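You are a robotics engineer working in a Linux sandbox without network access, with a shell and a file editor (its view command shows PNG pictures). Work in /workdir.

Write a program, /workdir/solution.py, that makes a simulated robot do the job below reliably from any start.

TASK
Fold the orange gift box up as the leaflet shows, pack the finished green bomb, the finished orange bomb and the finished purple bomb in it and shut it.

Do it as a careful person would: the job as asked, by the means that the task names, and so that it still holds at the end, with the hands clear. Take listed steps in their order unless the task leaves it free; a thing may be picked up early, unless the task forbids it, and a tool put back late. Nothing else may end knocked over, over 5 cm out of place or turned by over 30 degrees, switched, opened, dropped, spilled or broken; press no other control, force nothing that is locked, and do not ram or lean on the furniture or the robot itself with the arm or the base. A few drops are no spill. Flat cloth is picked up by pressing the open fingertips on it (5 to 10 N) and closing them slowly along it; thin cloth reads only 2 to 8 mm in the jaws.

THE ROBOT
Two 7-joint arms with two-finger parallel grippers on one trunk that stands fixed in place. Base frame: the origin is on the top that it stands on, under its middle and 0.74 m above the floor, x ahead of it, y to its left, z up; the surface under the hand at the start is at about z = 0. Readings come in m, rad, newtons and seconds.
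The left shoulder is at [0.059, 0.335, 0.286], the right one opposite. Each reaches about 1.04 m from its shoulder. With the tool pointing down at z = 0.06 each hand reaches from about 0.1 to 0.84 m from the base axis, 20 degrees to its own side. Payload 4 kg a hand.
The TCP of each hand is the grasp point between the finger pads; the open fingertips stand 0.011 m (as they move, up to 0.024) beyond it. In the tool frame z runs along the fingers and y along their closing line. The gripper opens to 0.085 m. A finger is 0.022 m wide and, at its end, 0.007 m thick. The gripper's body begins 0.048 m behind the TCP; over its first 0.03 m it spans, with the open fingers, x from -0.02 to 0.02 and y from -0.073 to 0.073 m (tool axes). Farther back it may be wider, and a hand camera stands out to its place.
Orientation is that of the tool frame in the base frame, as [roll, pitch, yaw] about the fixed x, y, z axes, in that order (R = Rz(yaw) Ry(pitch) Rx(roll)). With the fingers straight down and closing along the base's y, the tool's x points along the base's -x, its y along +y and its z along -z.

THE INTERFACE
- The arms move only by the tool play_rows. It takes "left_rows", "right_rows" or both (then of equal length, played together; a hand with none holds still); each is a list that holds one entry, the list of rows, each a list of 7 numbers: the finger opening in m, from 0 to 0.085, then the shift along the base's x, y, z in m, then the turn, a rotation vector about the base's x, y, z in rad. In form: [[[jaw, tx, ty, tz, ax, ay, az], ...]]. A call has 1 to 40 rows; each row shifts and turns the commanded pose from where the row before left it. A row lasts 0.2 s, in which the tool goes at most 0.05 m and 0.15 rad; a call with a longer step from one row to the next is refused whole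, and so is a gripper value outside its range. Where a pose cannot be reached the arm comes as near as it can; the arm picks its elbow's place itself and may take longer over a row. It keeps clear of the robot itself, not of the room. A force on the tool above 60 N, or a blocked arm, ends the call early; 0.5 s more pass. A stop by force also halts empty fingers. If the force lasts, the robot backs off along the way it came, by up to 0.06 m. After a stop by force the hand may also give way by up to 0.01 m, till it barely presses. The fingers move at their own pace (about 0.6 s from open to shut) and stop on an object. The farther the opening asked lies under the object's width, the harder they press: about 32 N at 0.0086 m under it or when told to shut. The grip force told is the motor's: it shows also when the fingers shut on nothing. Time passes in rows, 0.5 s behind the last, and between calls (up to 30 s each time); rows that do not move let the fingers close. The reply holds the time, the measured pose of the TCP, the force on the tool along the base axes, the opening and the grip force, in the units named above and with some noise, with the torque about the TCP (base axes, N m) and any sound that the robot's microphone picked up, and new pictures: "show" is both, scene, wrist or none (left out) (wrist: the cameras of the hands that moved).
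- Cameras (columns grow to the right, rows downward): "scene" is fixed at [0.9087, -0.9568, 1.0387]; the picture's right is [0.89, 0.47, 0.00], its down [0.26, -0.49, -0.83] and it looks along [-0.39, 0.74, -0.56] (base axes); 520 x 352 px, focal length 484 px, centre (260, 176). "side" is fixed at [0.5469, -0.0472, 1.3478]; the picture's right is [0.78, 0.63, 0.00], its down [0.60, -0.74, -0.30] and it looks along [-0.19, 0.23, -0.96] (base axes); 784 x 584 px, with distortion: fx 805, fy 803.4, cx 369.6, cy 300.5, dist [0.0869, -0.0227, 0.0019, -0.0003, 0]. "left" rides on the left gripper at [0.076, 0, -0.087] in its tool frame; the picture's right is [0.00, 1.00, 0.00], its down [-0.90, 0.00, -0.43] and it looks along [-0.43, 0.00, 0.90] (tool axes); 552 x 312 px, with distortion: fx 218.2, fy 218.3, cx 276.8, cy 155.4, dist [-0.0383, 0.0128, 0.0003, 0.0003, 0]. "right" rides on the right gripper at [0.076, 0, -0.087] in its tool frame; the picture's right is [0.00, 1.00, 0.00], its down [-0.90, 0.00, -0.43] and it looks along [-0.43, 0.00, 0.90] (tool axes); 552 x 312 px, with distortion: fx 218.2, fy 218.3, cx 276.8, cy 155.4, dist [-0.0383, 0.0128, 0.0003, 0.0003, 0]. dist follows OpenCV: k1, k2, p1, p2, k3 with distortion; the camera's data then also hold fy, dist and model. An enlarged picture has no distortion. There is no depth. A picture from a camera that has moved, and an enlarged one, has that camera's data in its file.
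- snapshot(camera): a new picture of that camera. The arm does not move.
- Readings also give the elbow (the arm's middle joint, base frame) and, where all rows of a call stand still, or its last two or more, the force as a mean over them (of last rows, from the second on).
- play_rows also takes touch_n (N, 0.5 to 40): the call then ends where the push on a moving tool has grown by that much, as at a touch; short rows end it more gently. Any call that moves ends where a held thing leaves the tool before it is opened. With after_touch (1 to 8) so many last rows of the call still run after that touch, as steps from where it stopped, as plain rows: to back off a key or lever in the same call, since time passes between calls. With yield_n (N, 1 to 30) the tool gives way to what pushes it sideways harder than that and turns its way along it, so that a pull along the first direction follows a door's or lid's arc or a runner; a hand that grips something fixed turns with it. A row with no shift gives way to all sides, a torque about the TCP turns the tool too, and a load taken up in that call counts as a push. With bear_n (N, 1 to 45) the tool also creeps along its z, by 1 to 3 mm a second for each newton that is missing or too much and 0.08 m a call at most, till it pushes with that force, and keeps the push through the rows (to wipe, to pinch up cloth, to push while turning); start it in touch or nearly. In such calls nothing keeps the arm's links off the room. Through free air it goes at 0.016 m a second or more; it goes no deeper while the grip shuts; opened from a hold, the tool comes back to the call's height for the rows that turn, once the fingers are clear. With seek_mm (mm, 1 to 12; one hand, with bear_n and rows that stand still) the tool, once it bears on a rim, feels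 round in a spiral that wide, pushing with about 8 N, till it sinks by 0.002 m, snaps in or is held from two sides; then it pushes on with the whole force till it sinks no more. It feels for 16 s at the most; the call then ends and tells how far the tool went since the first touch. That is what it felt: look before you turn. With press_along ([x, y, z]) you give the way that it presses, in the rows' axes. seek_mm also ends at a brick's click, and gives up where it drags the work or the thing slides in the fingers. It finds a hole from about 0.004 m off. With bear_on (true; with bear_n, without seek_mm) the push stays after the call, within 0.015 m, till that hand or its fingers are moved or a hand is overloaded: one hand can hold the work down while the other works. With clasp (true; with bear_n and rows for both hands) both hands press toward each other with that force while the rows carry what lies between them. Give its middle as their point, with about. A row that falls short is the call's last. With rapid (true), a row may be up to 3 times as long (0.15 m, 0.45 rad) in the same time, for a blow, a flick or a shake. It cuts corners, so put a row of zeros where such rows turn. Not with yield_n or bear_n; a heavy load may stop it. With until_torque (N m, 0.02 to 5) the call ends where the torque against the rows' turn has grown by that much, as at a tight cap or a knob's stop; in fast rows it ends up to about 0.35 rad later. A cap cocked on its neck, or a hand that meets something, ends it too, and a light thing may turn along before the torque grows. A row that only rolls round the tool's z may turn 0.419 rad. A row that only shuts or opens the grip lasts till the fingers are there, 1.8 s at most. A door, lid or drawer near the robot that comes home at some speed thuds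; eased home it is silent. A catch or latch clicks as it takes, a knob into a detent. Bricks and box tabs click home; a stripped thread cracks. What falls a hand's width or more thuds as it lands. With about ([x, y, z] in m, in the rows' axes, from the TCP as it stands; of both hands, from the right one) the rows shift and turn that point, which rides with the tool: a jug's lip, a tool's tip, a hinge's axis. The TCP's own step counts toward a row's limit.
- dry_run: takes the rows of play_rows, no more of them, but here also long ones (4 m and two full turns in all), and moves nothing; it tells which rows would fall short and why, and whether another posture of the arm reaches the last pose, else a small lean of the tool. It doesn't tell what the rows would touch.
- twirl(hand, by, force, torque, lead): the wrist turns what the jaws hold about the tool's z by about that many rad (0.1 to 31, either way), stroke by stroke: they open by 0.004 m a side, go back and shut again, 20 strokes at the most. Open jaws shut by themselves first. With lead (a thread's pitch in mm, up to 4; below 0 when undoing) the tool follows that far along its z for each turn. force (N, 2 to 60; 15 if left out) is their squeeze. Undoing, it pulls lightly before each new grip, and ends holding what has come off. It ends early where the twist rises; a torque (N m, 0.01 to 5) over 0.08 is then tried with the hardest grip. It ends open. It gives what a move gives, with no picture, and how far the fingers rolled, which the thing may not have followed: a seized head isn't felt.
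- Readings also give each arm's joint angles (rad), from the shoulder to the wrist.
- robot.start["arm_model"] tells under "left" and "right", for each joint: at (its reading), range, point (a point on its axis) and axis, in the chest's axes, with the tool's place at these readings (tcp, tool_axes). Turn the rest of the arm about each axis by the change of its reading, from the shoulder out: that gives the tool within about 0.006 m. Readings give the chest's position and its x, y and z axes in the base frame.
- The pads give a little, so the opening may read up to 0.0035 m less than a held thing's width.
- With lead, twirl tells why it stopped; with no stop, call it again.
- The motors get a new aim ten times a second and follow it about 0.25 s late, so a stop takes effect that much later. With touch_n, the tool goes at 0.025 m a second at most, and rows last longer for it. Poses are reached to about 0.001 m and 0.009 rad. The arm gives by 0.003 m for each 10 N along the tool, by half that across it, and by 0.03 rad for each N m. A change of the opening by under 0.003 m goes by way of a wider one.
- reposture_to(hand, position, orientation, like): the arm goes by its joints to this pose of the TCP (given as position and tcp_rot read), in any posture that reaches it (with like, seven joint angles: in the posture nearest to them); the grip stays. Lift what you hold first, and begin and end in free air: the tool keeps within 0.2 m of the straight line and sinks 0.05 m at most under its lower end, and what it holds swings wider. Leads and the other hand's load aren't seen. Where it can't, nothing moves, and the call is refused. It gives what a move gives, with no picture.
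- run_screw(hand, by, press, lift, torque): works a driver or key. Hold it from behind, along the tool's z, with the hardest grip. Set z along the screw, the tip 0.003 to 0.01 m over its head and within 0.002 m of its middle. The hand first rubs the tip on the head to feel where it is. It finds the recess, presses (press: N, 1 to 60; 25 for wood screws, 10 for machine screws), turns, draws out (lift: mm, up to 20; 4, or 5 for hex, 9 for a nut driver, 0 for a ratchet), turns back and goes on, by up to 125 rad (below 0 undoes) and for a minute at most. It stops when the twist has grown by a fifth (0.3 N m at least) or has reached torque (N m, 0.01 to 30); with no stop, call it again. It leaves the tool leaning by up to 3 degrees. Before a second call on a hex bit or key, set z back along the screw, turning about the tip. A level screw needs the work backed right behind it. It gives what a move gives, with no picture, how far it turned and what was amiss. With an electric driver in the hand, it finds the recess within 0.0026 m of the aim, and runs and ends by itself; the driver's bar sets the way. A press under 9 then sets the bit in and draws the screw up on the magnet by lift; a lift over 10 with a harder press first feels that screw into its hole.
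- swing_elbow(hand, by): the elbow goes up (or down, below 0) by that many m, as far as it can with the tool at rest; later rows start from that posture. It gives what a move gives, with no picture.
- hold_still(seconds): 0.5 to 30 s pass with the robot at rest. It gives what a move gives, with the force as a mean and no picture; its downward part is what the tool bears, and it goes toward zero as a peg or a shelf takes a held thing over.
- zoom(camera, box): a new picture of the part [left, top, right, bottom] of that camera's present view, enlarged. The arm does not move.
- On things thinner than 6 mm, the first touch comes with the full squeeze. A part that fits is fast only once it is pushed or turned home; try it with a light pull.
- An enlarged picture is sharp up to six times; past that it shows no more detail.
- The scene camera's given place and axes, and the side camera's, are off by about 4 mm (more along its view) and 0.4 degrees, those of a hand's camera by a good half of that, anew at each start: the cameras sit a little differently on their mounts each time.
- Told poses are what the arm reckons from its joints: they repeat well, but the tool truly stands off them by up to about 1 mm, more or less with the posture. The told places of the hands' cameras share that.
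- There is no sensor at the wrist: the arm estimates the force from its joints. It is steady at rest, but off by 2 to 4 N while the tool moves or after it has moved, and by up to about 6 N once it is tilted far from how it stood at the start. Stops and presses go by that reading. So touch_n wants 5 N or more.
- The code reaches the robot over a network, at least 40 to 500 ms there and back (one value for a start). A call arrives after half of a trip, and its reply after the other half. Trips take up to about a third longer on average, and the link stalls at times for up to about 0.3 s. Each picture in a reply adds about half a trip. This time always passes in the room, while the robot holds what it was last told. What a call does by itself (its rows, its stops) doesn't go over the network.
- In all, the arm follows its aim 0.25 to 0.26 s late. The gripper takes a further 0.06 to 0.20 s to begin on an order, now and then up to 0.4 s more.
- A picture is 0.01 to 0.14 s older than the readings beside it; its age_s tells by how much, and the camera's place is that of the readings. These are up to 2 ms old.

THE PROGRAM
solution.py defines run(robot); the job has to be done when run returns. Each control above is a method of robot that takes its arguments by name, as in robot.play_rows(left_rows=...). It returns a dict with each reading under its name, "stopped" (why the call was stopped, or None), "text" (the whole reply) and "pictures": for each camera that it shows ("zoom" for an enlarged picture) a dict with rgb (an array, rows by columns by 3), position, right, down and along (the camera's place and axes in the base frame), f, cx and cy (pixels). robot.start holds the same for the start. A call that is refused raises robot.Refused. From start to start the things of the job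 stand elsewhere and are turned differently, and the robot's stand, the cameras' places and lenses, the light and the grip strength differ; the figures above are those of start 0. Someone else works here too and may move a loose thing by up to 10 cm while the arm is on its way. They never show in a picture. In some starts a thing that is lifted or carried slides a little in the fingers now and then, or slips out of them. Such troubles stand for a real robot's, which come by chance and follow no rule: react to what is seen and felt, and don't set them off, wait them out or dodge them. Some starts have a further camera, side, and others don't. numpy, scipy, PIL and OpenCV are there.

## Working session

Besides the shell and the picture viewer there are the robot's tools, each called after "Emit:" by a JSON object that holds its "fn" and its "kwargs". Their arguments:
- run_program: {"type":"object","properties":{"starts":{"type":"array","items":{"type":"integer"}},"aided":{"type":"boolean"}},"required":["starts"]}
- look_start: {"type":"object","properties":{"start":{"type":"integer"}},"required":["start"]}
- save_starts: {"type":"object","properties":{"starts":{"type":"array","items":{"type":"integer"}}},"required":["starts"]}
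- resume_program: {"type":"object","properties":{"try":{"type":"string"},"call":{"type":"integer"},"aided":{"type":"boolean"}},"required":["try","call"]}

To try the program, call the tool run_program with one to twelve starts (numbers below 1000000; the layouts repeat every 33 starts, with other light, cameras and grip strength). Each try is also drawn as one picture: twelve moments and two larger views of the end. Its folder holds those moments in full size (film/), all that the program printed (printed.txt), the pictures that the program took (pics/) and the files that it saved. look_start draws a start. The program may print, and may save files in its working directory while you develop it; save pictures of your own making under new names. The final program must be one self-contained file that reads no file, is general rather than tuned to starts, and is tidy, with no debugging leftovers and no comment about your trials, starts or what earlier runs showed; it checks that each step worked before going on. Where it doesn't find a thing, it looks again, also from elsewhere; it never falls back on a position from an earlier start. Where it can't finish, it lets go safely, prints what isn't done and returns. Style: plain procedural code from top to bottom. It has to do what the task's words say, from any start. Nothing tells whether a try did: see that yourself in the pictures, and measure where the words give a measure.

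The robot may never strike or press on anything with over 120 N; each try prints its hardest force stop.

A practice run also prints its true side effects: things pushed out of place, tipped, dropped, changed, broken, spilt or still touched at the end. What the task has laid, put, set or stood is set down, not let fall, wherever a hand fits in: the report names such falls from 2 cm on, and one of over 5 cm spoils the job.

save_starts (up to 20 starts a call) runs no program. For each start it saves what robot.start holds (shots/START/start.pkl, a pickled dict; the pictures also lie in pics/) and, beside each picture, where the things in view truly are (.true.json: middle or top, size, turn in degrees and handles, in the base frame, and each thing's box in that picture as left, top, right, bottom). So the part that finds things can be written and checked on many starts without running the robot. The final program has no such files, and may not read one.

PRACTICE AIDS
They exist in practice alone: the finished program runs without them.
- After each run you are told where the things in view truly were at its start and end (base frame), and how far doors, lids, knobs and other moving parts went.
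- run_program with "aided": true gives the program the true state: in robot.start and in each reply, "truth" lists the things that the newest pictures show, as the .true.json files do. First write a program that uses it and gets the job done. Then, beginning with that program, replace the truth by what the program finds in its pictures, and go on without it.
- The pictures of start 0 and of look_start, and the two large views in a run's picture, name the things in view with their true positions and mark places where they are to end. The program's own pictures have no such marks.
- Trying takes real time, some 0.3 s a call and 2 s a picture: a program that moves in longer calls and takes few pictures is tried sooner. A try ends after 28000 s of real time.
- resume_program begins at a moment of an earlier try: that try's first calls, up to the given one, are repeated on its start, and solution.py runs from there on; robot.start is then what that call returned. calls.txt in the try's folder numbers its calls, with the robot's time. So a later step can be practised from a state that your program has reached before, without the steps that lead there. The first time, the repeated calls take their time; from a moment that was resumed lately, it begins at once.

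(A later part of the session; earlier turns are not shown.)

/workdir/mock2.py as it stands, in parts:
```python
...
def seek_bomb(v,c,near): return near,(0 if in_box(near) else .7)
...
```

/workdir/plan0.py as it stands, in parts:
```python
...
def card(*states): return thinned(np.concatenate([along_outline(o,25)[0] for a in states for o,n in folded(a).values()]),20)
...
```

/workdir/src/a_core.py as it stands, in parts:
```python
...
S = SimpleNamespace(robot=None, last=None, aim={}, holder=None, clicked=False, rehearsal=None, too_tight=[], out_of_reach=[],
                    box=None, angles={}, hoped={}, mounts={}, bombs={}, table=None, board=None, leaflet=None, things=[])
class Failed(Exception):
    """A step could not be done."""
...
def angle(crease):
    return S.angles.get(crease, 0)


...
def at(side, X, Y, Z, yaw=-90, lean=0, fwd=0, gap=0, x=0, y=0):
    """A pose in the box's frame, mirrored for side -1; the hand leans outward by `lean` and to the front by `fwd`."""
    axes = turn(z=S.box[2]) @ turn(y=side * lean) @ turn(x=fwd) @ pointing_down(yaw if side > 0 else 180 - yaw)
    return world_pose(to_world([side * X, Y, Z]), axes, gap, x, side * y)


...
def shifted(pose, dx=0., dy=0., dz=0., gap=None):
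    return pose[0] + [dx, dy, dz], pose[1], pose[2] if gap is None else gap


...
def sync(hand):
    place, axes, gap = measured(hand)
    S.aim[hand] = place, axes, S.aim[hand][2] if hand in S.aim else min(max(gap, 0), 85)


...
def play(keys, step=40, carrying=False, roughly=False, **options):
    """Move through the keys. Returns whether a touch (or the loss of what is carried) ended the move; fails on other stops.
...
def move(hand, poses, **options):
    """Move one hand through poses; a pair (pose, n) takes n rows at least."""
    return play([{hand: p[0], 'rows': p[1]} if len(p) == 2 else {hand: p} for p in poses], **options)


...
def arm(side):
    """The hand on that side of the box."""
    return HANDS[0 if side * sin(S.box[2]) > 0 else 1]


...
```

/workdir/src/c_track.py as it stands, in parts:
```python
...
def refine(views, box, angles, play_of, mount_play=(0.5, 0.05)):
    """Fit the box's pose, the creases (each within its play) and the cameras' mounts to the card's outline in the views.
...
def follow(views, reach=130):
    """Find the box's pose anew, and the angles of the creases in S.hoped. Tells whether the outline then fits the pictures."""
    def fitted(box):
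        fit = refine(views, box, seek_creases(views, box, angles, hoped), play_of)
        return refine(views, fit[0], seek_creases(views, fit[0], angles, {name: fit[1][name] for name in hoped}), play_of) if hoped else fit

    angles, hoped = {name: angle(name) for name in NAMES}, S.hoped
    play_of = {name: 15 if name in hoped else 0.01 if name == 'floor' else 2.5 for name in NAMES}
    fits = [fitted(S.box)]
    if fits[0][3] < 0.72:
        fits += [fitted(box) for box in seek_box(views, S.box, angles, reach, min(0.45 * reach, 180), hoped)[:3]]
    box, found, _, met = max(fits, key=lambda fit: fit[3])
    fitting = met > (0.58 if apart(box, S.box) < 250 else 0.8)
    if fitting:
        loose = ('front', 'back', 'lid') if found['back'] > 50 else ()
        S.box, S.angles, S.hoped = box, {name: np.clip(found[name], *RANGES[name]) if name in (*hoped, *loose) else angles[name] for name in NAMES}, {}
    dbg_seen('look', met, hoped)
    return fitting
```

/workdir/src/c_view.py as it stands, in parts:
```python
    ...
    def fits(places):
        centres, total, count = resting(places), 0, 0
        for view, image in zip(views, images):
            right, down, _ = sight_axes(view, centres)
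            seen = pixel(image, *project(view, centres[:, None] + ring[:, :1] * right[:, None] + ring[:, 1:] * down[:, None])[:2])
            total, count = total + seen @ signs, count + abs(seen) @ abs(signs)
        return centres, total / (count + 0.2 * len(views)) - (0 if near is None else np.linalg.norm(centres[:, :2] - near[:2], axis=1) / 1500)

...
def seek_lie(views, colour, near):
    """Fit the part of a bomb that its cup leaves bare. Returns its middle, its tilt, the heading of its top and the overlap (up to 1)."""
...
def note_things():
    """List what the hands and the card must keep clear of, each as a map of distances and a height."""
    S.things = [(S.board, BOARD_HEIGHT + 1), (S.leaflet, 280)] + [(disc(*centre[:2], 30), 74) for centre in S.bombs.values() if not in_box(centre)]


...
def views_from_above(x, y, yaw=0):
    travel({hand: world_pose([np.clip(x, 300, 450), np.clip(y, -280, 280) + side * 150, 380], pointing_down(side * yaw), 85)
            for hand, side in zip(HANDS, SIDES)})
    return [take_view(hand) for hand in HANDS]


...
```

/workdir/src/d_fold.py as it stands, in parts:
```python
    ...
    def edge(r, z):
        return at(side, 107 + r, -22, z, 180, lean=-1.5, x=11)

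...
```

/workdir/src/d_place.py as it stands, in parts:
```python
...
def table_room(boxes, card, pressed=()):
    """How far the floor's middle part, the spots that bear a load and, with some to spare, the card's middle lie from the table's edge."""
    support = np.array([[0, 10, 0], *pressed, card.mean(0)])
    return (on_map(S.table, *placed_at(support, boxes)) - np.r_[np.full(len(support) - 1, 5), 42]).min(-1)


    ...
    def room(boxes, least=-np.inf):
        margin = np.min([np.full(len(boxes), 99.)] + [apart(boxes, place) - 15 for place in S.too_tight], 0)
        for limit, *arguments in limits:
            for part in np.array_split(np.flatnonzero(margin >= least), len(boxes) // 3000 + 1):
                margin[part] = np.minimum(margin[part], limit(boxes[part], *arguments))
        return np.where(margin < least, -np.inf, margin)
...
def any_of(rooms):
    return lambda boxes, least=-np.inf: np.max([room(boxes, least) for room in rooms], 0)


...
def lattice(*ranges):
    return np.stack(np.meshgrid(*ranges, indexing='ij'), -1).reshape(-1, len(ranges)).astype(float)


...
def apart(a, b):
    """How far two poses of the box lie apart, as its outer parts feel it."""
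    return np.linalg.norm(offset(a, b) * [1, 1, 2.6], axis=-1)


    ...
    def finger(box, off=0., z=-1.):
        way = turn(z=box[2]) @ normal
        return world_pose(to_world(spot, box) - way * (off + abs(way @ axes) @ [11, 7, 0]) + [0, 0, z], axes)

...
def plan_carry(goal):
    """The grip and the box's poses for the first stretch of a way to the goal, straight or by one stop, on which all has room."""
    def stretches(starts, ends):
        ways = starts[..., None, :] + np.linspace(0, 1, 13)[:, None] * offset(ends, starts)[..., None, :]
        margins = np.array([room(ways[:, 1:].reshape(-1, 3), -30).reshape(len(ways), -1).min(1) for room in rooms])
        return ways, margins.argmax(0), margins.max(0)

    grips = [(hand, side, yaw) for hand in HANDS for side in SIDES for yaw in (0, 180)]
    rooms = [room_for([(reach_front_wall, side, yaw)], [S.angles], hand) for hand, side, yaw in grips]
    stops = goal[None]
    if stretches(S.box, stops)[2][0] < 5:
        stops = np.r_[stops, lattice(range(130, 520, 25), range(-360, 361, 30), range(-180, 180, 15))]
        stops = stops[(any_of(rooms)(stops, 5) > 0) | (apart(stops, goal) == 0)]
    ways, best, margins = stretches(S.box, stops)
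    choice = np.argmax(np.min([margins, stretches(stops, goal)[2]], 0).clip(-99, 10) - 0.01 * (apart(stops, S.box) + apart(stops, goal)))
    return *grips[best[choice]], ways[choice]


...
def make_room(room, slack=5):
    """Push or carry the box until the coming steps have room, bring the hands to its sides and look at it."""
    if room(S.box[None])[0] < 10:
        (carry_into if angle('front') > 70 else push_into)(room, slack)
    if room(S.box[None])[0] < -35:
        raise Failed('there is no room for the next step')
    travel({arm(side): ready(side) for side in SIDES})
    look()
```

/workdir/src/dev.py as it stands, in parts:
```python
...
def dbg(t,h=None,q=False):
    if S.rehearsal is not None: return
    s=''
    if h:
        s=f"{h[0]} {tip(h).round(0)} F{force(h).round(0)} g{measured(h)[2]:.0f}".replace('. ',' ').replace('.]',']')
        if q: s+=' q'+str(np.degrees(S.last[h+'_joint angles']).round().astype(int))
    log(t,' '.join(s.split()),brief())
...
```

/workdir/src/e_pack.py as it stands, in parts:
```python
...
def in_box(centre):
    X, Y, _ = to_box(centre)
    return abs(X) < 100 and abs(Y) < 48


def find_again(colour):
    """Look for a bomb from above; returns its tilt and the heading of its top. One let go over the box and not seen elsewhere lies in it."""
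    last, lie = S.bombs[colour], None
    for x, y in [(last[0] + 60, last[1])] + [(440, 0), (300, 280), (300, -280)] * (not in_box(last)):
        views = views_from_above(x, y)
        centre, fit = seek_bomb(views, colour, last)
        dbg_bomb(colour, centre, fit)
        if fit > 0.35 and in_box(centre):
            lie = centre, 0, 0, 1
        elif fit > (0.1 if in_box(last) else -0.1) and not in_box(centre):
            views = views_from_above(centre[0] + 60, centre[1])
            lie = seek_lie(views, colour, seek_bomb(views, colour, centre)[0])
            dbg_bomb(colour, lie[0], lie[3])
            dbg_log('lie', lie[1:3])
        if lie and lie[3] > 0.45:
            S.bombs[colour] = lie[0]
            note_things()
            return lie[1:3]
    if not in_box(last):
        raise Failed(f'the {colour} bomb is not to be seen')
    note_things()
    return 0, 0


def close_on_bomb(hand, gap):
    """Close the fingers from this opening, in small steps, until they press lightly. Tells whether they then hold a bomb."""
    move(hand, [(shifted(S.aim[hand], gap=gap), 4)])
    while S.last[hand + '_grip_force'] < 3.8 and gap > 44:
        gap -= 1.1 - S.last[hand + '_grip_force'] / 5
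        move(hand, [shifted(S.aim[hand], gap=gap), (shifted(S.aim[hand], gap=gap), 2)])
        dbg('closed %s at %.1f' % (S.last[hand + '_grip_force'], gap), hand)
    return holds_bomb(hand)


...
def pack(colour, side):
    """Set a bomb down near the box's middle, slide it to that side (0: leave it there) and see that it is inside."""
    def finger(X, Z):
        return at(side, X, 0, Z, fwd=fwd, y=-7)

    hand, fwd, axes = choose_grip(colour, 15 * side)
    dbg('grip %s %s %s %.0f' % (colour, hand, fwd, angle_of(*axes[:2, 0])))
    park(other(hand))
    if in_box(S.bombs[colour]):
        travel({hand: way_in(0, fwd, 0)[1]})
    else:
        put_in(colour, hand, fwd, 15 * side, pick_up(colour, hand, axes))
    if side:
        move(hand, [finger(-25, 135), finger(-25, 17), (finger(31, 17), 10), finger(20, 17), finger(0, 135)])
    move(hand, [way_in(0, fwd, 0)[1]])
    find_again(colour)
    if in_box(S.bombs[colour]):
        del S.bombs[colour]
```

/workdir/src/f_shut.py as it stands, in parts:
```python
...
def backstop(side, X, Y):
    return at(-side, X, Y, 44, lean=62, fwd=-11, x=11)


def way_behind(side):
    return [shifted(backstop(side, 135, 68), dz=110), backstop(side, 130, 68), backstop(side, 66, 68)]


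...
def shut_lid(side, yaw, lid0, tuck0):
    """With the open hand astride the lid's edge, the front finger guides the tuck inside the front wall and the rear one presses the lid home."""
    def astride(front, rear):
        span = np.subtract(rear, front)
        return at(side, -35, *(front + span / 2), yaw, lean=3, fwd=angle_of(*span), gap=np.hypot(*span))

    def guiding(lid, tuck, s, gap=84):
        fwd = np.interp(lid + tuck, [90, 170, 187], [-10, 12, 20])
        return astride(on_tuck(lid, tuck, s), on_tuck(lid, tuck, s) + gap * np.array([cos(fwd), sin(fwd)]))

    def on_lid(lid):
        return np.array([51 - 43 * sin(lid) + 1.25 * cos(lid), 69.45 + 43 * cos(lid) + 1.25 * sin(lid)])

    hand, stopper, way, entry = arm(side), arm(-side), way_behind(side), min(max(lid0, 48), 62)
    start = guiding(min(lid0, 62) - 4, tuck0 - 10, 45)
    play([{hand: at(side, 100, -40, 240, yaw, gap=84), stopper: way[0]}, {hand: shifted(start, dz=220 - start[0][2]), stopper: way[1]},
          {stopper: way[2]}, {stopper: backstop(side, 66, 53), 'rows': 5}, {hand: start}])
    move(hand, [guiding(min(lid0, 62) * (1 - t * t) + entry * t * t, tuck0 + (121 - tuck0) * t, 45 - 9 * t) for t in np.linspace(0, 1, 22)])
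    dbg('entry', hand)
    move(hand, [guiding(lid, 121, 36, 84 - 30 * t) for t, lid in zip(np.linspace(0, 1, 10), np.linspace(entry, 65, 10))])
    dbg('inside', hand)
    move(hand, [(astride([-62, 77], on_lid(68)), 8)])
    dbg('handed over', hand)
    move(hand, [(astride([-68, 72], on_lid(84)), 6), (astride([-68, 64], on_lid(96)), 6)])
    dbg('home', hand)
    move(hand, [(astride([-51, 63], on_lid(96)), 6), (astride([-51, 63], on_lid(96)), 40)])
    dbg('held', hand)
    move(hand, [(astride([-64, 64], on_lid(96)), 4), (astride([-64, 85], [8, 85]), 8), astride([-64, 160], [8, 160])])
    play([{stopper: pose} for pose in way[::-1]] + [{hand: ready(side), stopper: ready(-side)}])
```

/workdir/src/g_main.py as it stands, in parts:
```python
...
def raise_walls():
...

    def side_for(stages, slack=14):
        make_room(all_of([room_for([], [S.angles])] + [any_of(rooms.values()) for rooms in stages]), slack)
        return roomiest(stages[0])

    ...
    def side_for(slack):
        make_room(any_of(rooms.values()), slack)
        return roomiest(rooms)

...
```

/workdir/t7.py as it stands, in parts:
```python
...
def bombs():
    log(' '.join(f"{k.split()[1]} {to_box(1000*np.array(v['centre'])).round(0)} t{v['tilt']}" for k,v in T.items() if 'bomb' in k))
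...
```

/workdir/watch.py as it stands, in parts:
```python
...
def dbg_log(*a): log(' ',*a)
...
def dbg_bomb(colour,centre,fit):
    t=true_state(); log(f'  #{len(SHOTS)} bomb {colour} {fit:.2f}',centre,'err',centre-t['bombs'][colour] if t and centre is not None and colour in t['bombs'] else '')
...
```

```bash
cd /workdir; python3 - <<'EOF'
def sub(f,a,b,n=1):
    s=open(f).read(); assert s.count(a)>=1,(f,a); open(f,'w').write(s.replace(a,b) if n==0 else s.replace(a,b,n))
s=open('src/e_pack.py').read(); a=s.index('def find_again'); b=s.index('def close_on_bomb')
s=s[:a]+'''def find_again(colour):
    """Look for a bomb from above; returns its tilt and the heading of its top.

    The orange one does not show against the card: if it was let go in or over the box and is not clearly seen elsewhere, it lies in it."""
    last, lies = S.bombs[colour], [(None, 0, 0, 0.68 if in_box(S.bombs[colour]) else 0.45)]
    for x, y in [(last[0] + 60, last[1])] + [(440, 0), (300, 280), (300, -280)] * (not in_box(last)):
        views = views_from_above(x, y)
        centre, fit = seek_bomb(views, colour, last)
        dbg_bomb(colour, centre, fit)
        if fit > 0.3 and in_box(centre):
            lies.append((centre, 0, 0, 1))
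        elif fit > -0.1 and not in_box(centre) and not (in_box(last) and last[2] < 60):
            views = views_from_above(centre[0] + 60, centre[1])
            lies.append(seek_lie(views, colour, seek_bomb(views, colour, centre)[0]))
            dbg_bomb(colour, lies[-1][0], lies[-1][3])
            dbg_log('lie', lies[-1][1:3])
        if lies[-1][3] > 0.72:
            break
    centre, tilt, heading, _ = max(lies, key=lambda lie: lie[3])
    if centre is None and not in_box(last):
        raise Failed(f'the {colour} bomb is not to be seen')
    S.bombs[colour] = last if centre is None else centre
    note_things()
    return tilt, heading


'''+s[b:]
open('src/e_pack.py','w').write(s)
sub('src/e_pack.py',"[finger(-25, 135), finger(-25, 17), (finger(31, 17), 10), finger(20, 17), finger(0, 135)]",
 "[finger(-21, 135), (finger(-21, 135), 5), finger(-21, 65), (finger(-21, 17), 5), (finger(33, 17), 10), finger(20, 17), finger(0, 135)]")
# shutting
sub('src/f_shut.py',"""    hand, stopper, way, entry = arm(side), arm(-side), way_behind(side), min(max(lid0, 48), 62)
    start = guiding(min(lid0, 62) - 4, tuck0 - 10, 45)
    play([{hand: at(side, 100, -40, 240, yaw, gap=84), stopper: way[0]}, {hand: shifted(start, dz=220 - start[0][2]), stopper: way[1]},
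          {stopper: way[2]}, {stopper: backstop(side, 66, 53), 'rows': 5}, {hand: start}])
""","""    hand, stopper, way = arm(side), arm(-side), way_behind(side)
    start, entry = guiding(min(lid0, 62) - 4, tuck0 - 10, 45), np.interp(lid0, [40, 50], [48, 40]) if lid0 + tuck0 < 150 else 62
    play([{hand: at(side, 100, -40, 240, yaw, gap=84), stopper: way[0]}, {hand: shifted(start, dz=220 - start[0][2]), stopper: way[1]},
          {stopper: way[2], 'rows': 4}])
    sync(stopper)
    play([{stopper: backstop(side, 66, 52), 'rows': 5}, {hand: start}])
    dbg('stopper', stopper)
""")
sub('src/f_shut.py',"""    move(hand, [(astride([-62, 77], on_lid(68)), 8)])
""","""    dbg('stopper', stopper)
    move(hand, [(astride([-39, 79], on_lid(71)), 5)])
    dbg('lid pressed', hand)
    move(hand, [(astride([-62, 77], on_lid(71)), 6)])
""")
sub('src/d_place.py',"""    \"\"\"How far the floor's middle part, the spots that bear a load and, with some to spare, the card's middle lie from the table's edge.\"\"\"
    support = np.array([[0, 10, 0], *pressed, card.mean(0)])
""","""    \"\"\"How far the floor's middle, the spots that bear a load and, with some to spare, the card's middle lie from the table's edge.\"\"\"
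    filled = lattice((-90, 90), (-25, 25), [0]) if angle('tuck') > 28 else []
    support = np.array([[0, 10, 0], *filled, *pressed, card.mean(0)])
""")
sub('src/d_place.py',"stops = stops[(any_of(rooms)(stops, 5) > 0) | (apart(stops, goal) == 0)]","stops = stops[(any_of(rooms)(stops, 5) > 0) & (apart(stops, S.box) > 30) | (apart(stops, goal) == 0)]")
sub('src/d_place.py',"    if room(S.box[None])[0] < 10:\n","    if room(S.box[None])[0] < min(10, 20 - slack):\n")
sub('src/g_main.py',"def side_for(stages, slack=14):","def side_for(stages, slack=22):")
sub('src/c_track.py',"""    if fits[0][3] < 0.72:
""","""    if hoped and fits[0][3] < 0.9:
        fits += [fit for fit in [refine(views, S.box, {**angles, **hoped}, play_of)] if fit[3] > fits[0][3] + 0.06]
    if fits[-1][3] < 0.72:
""")
EOF
./mk.sh watch.py; (V=1 python3 mock2.py 14 28 30 10 > o1.txt 2>&1 &  V=1 python3 mock2.py 25 29 18 26 > o2.txt 2>&1; wait); cat o1.txt o2.txt
```

```text
==== layout 14 The box is folded, packed and shut.
  room -28, 12 at [ 285 -214 52] p [ 241.4 -161.3 42.4]p [ 224.8 -109.8 64.4]p [ 258 -144.1 42.3]p [227 -88.8 62 ]p [ 278.7 -211.9 53.4]p [ 281.8 -215.1 53.1] creas-fron creas-back (back wall (175, 38, 30) -1 [1, -1]) stand-wall
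  room -8, 3 at [ 252.5 -228 56.5] p [ 260.9 -233.1 55.3] stand-wall
  room -10, 25 at [230 177 78] cc turni-ears
  room -205, 25 at [267.5 58 115 ] c turni-ears creas-side rolli-side
  room -130, 25 at [ 272.5 -128 89.5] c creas-side rolli-side turni-wing
  room -68, 24 at [ 302.5 -118 81 ] c turni-wing creas-the
  room -81, 24 at [317.5 46 126.5] cc (grip green left 0 -4) packi-gree (grip orange left 0 -4) packi-oran (grip purple left 0 36) packi-purp bendi-lid shutt-the
  cpu 44 clock 1105
==== layout 28 The box is folded, packed and shut.
  room -61, 25 at [ 335 -166 71] p [ 141.9 -152.7 82 ]p [ 215.8 -194.1 49.3]p [ 170.1 -131.9 87.5]p [ 255 -167.1 49.6]p [198.8 -96.7 90.1]p [ 282.2 -142.3 54.8]p [241.6 -94.2 90.9]p [ 297.9 -116.6 59 ]p [ 281 -100.2 75.1]p [ 337.6 -167.6 70.2] creas-fron creas-back (back wall (175, 38, 30) -1 [1, -1]) stand-wall
  room -19, 26 at [ 295 -148 89] p [ 290.5 -144.5 91.5] stand-wall turni-ears
  room -123, 26 at [ 270 -194 66.5] c turni-ears creas-side rolli-side
  room -87, 25 at [355 -80 90.5] c creas-side rolli-side turni-wing
  room 6, 26 at [357.5 -80 88 ] c turni-wing creas-the
  room -55, 25 at [360 6 110.5] cc (grip green left 10 0) packi-gree (grip orange left 0 0) packi-oran (grip purple left 0 20) packi-purp bendi-lid shutt-the
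  cpu 46 clock 1168
==== layout 30 The box is folded, packed and shut.
  room -32, 15 at [297.5 206 118 ] p [179.4 86.2 -64.7]p [161.4 59.9 -66.9]p [151.4 50.1 -64.7]p [102.1 110.3 -37.5]p [183.8 147.1 -5.2]p [203.4 233.3 31.3]p [290.1 277.1 50.1]p [262.6 250.5 48.8]p [320.1 236.6 68.6]p [275.9 178.6 73.7]p [216.9 60.6 68.1]p [239.1 165.8 91 ]p [247.3 159 89.9]p [295.8 208.9 118.7]p [297.7 205 117.7] creas-fron creas-back (back wall (215, 38, -45) 1 [-1, -1]) stand-wall
  room -8, 25 at [250 198 90.5]  stand-wall
  room -62, 24 at [247.5 242 91 ] c turni-ears
  room -90, 20 at [260 360 85] c turni-ears
  room -15, 20 at [225 182 90.5] c creas-side rolli-side
  room -62, 24 at [272.5 309 72 ] c creas-side rolli-side turni-wing
  room -31, 27 at [262.5 342 90.5] c turni-wing
  room -38, 24 at [247.5 165 90.5] c creas-the
  room -68, 22 at [287.5 71 135 ] c (grip green right 10 25) packi-gree (grip orange left 20 75) packi-oran (grip purple right 10 -25) packi-purp bendi-lid shutt-the
  cpu 55 clock 1325 
  ! reach travel<push_blank (-33, 'r', array([330., 295., 300.])) 
  ! reach travel<views_from_above (-8, 'r', array([306., 274., 300.])) 
  ! hit fold_front_wall<held (-8, 'l', array([408., 299., 154.]))
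==== layout 10 The box is folded, packed and shut.
  room -83, 24 at [ 352.5 -217 70.5] p [ 172.7 -138.9 123.2]p [ 209.2 -229 101.7]p [ 278.9 -241 75.1]p [ 295.8 -191.8 94 ]p [ 348.8 -219.4 70.6] creas-fron creas-back (back wall (175, 38, 30) 1 [1, 1]) stand-wall
  room -16, 26 at [ 317.5 -217 89.5]  stand-wall
  room -6, 25 at [ 322.5 -251 76.5] cc turni-ears
  room -34, 24 at [ 305 -234 90.5] c turni-ears creas-side rolli-side creas-side rolli-side turni-wing
  room -16, 24 at [ 307.5 -234 85 ] c turni-wing creas-the
  room -55, 25 at [ 290 -240 69.5] c (grip green right 20 -41) packi-gree (grip orange right 10 -41) packi-oran (grip purple right 10 -21) packi-purp bendi-lid shutt-the
  cpu 30 clock 1019 
  ! reach fold_front_wall<held (-16, 'l', array([ 497., -235.,  154.])) 
  ! reach travel<views_from_above (-4, 'l', array([ 379., -234.,  300.]))
==== layout 25 The box is folded, packed and shut.
  room -42, 15 at [ 290 -220 56.5] p [ 154.4 -134.3 68.6]p [ 186.4 -164.8 52.2]p [ 147.8 -111.1 83.7]p [ 195.7 -160.5 56.3]p [ 197.1 -163.8 55.4]p [ 235.1 -255.7 42.2]p [ 227 -258.7 46.1]p [ 208 -271.2 56.6]p [ 165.1 -215.7 86.3]p [ 225.5 -243.2 58.6]p [ 194.4 -196.6 88.2]p [ 245 -217.5 61.5]p [ 198.6 -172 90.9]p [ 245 -206.3 70.3]p [ 283.5 -224.9 56.6] creas-fron creas-back (back wall (175, 38, 30) -1 [1, -1]) stand-wall
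  room -28, 26 at [ 250 -188 89.5]  stand-wall
  room -31, 25 at [215 237 82.5] cc turni-ears
  room -92, 26 at [217.5 58 122 ] c turni-ears creas-side rolli-side
  room -180, 24 at [ 225 -169 88] c creas-side rolli-side
  room -13, 25 at [ 245 -189 90.5] c turni-wing
  room -89, 25 at [ 270 -178 78] c turni-wing creas-the
  room -63, 24 at [275 -72 -57.5] cc (grip green left 0 -28) packi-gree (grip orange left 0 -108) packi-oran (grip purple left 0 -148) packi-purp bendi-lid shutt-the
  cpu 47 clock 1325
==== layout 29 The box is folded, packed and shut.
  room -24, 23 at [ 312.5 -192 62 ] p [ 282.2 -205 60 ]p [ 231.1 -145 93.2]p [ 281.6 -167.7 68.4]p [ 312.5 -194.6 63.4] creas-fron creas-back (back wall (175, 38, 30) -1 [1, -1]) stand-wall
  room -19, 26 at [ 277.5 -166 89.5] p [ 272.5 -157.9 88.8] stand-wall turni-ears
  room -112, 17 at [ 255 -223 65] c turni-ears
  room 10, 25 at [ 245 -203 89.5] c creas-side rolli-side
  room -43, 25 at [340 -92 95] c creas-side rolli-side turni-wing
  room -43, 25 at [345 -91 86.5] c turni-wing creas-the
  room -66, 24 at [317.5 49 126.5] cc (grip green left 10 -4) packi-gree (grip orange left 0 -4) packi-oran (grip purple left 0 36) packi-purp bendi-lid shutt-the
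  cpu 42 clock 1052
==== layout 18 The box is folded, packed and shut.
  room -40, 26 at [415 349 95] p [138.2 150.7 -54.2]p [214.4 188.5 -25 ]p [259 223.5 0.3]p [374.9 255.2 29.5]p [333.9 340.1 58.5]p [326.5 339.3 62.1]p [408.4 349.3 95.3]p [405.3 341.6 91.4] creas-fron creas-back (back wall (175, 25, 0) -1 [-1, 1]) stand-wall stand-wall
  room -125, 24 at [297.5 240 89.5] c turni-ears
  room -70, 25 at [275 366 88] c turni-ears
  room 8, 21 at [230 342 92] cc creas-side rolli-side
  room -26, 24 at [295 280 82.5] cc creas-side rolli-side turni-wing
  room -32, 24 at [295 294 92] c turni-wing
  room -9, 24 at [300 200 93.5] c creas-the
  room -50, 24 at [322.5 192 109 ] c (grip green left 10 29) packi-gree (grip orange left 20 49) packi-oran (grip purple left 20 79) packi-purp bendi-lid shutt-the
  cpu 55 clock 1200 
  ! reach travel<carry (-34, 'r', array([282., 314., 300.])) 
  ! reach carry<carry_into (-4, 'r', array([282., 314., 223.])) 
  ! reach travel<views_from_above (-34, 'r', array([282., 314., 300.]))
==== layout 26 The box is folded, packed and shut.
  room -46, 25 at [ 397.5 -117 102 ] p [ 225.1 -121.2 -172.6]p [ 257.8 -203.8 -191.4]p [ 243.3 -199.4 -190 ]p [ 335.1 -222.3 -215 ]p [ 415.9 -214.2 -251.5]p [ 418 -213.7 -251.8]p [ 391.1 -117.9 -259 ] creas-fron creas-back (back wall (215, 25, 30) -1 [1, -1]) stand-wall
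  room -10, 26 at [ 365 -120 90.5] p [ 395.5 -210.3 -262.2]p [ 398.2 -246.2 -262.9]p [ 367.1 -129.7 -271.3] stand-wall turni-ears
  room -36, 26 at [ 377.5 -134 79.5] c turni-ears creas-side rolli-side
  room 9, 26 at [ 375 -134 89] c creas-side rolli-side turni-wing turni-wing creas-the
  room -6, 25 at [ 325 -134 59.5] c (grip green left 10 40) packi-gree (grip orange right 20 -60) packi-oran (grip purple right 10 -30) packi-purp bendi-lid shutt-the
  cpu 38 clock 1078 
  ! reach pick_up<pack (-14, 'l', array([197., 434.,  49.])) 
  ! reach close_on_bomb<pick_up (-13, 'l', array([197., 435.,  53.]))
```

```bash
cd /workdir; ls; wc -l src/*.py; cat mk.sh
```

```text
__pycache__
aided.py
col.py
draw1.py
e7.py
e8.py
e9.py
exa.py
exb.py
feas.py
fitpush.py
gap.pkl
l1.py
l2.py
l3.py
last.sh
lay.py
lg.py
lg.sh
loc.py
log.txt
m.png
m2a.txt
m2b.txt
maps.py
mk.sh
mock.py
mock2.py
mock3.py
mont.py
o1.txt
o2.txt
off.py
old
pics
plan0.py
plan1.py
plan10.py
plan11.py
plan12.py
plan13.py
plan14.py
plan2.py
plan3.py
plan4.py
plan5.py
plan6.py
plan7.py
plan8.py
plan9.py
rec.py
recs.py
res.py
res10.pkl
res14.pkl
res25.pkl
res28.pkl
res29.pkl
res30.pkl
runs
sh.py
shots
show_true.py
sim.py
solution.py
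src
start0
t1.py
t2.py
t3.py
t4.py
t5.py
t6.py
t7.py
t8.py
t9.py
tab.py
tables.json
top.log
true_poses.json
v
vb.py
vb2.py
vb3.py
vb4.py
vb5.py
vb6.py
vis.py
vt.py
vt1.py
vt2.py
vt3.py
vt4.py
vt5.py
vt6.py
watch.py
world.py
x1.py
x2.py
x3.py
   312 src/a_core.py
    74 src/b_model.py
    26 src/c_see.py
   278 src/c_track.py
   179 src/c_view.py
   237 src/d_fold.py
   382 src/d_place.py
    42 src/dev.py
   205 src/e_pack.py
    73 src/f_shut.py
   252 src/g_main.py
  2060 total
#!/bin/bash
# development build: sources + dev helpers + experiment
cat src/[a-y]_*.py src/dev.py "$@" > solution.py; python3 -m py_compile solution.py
```

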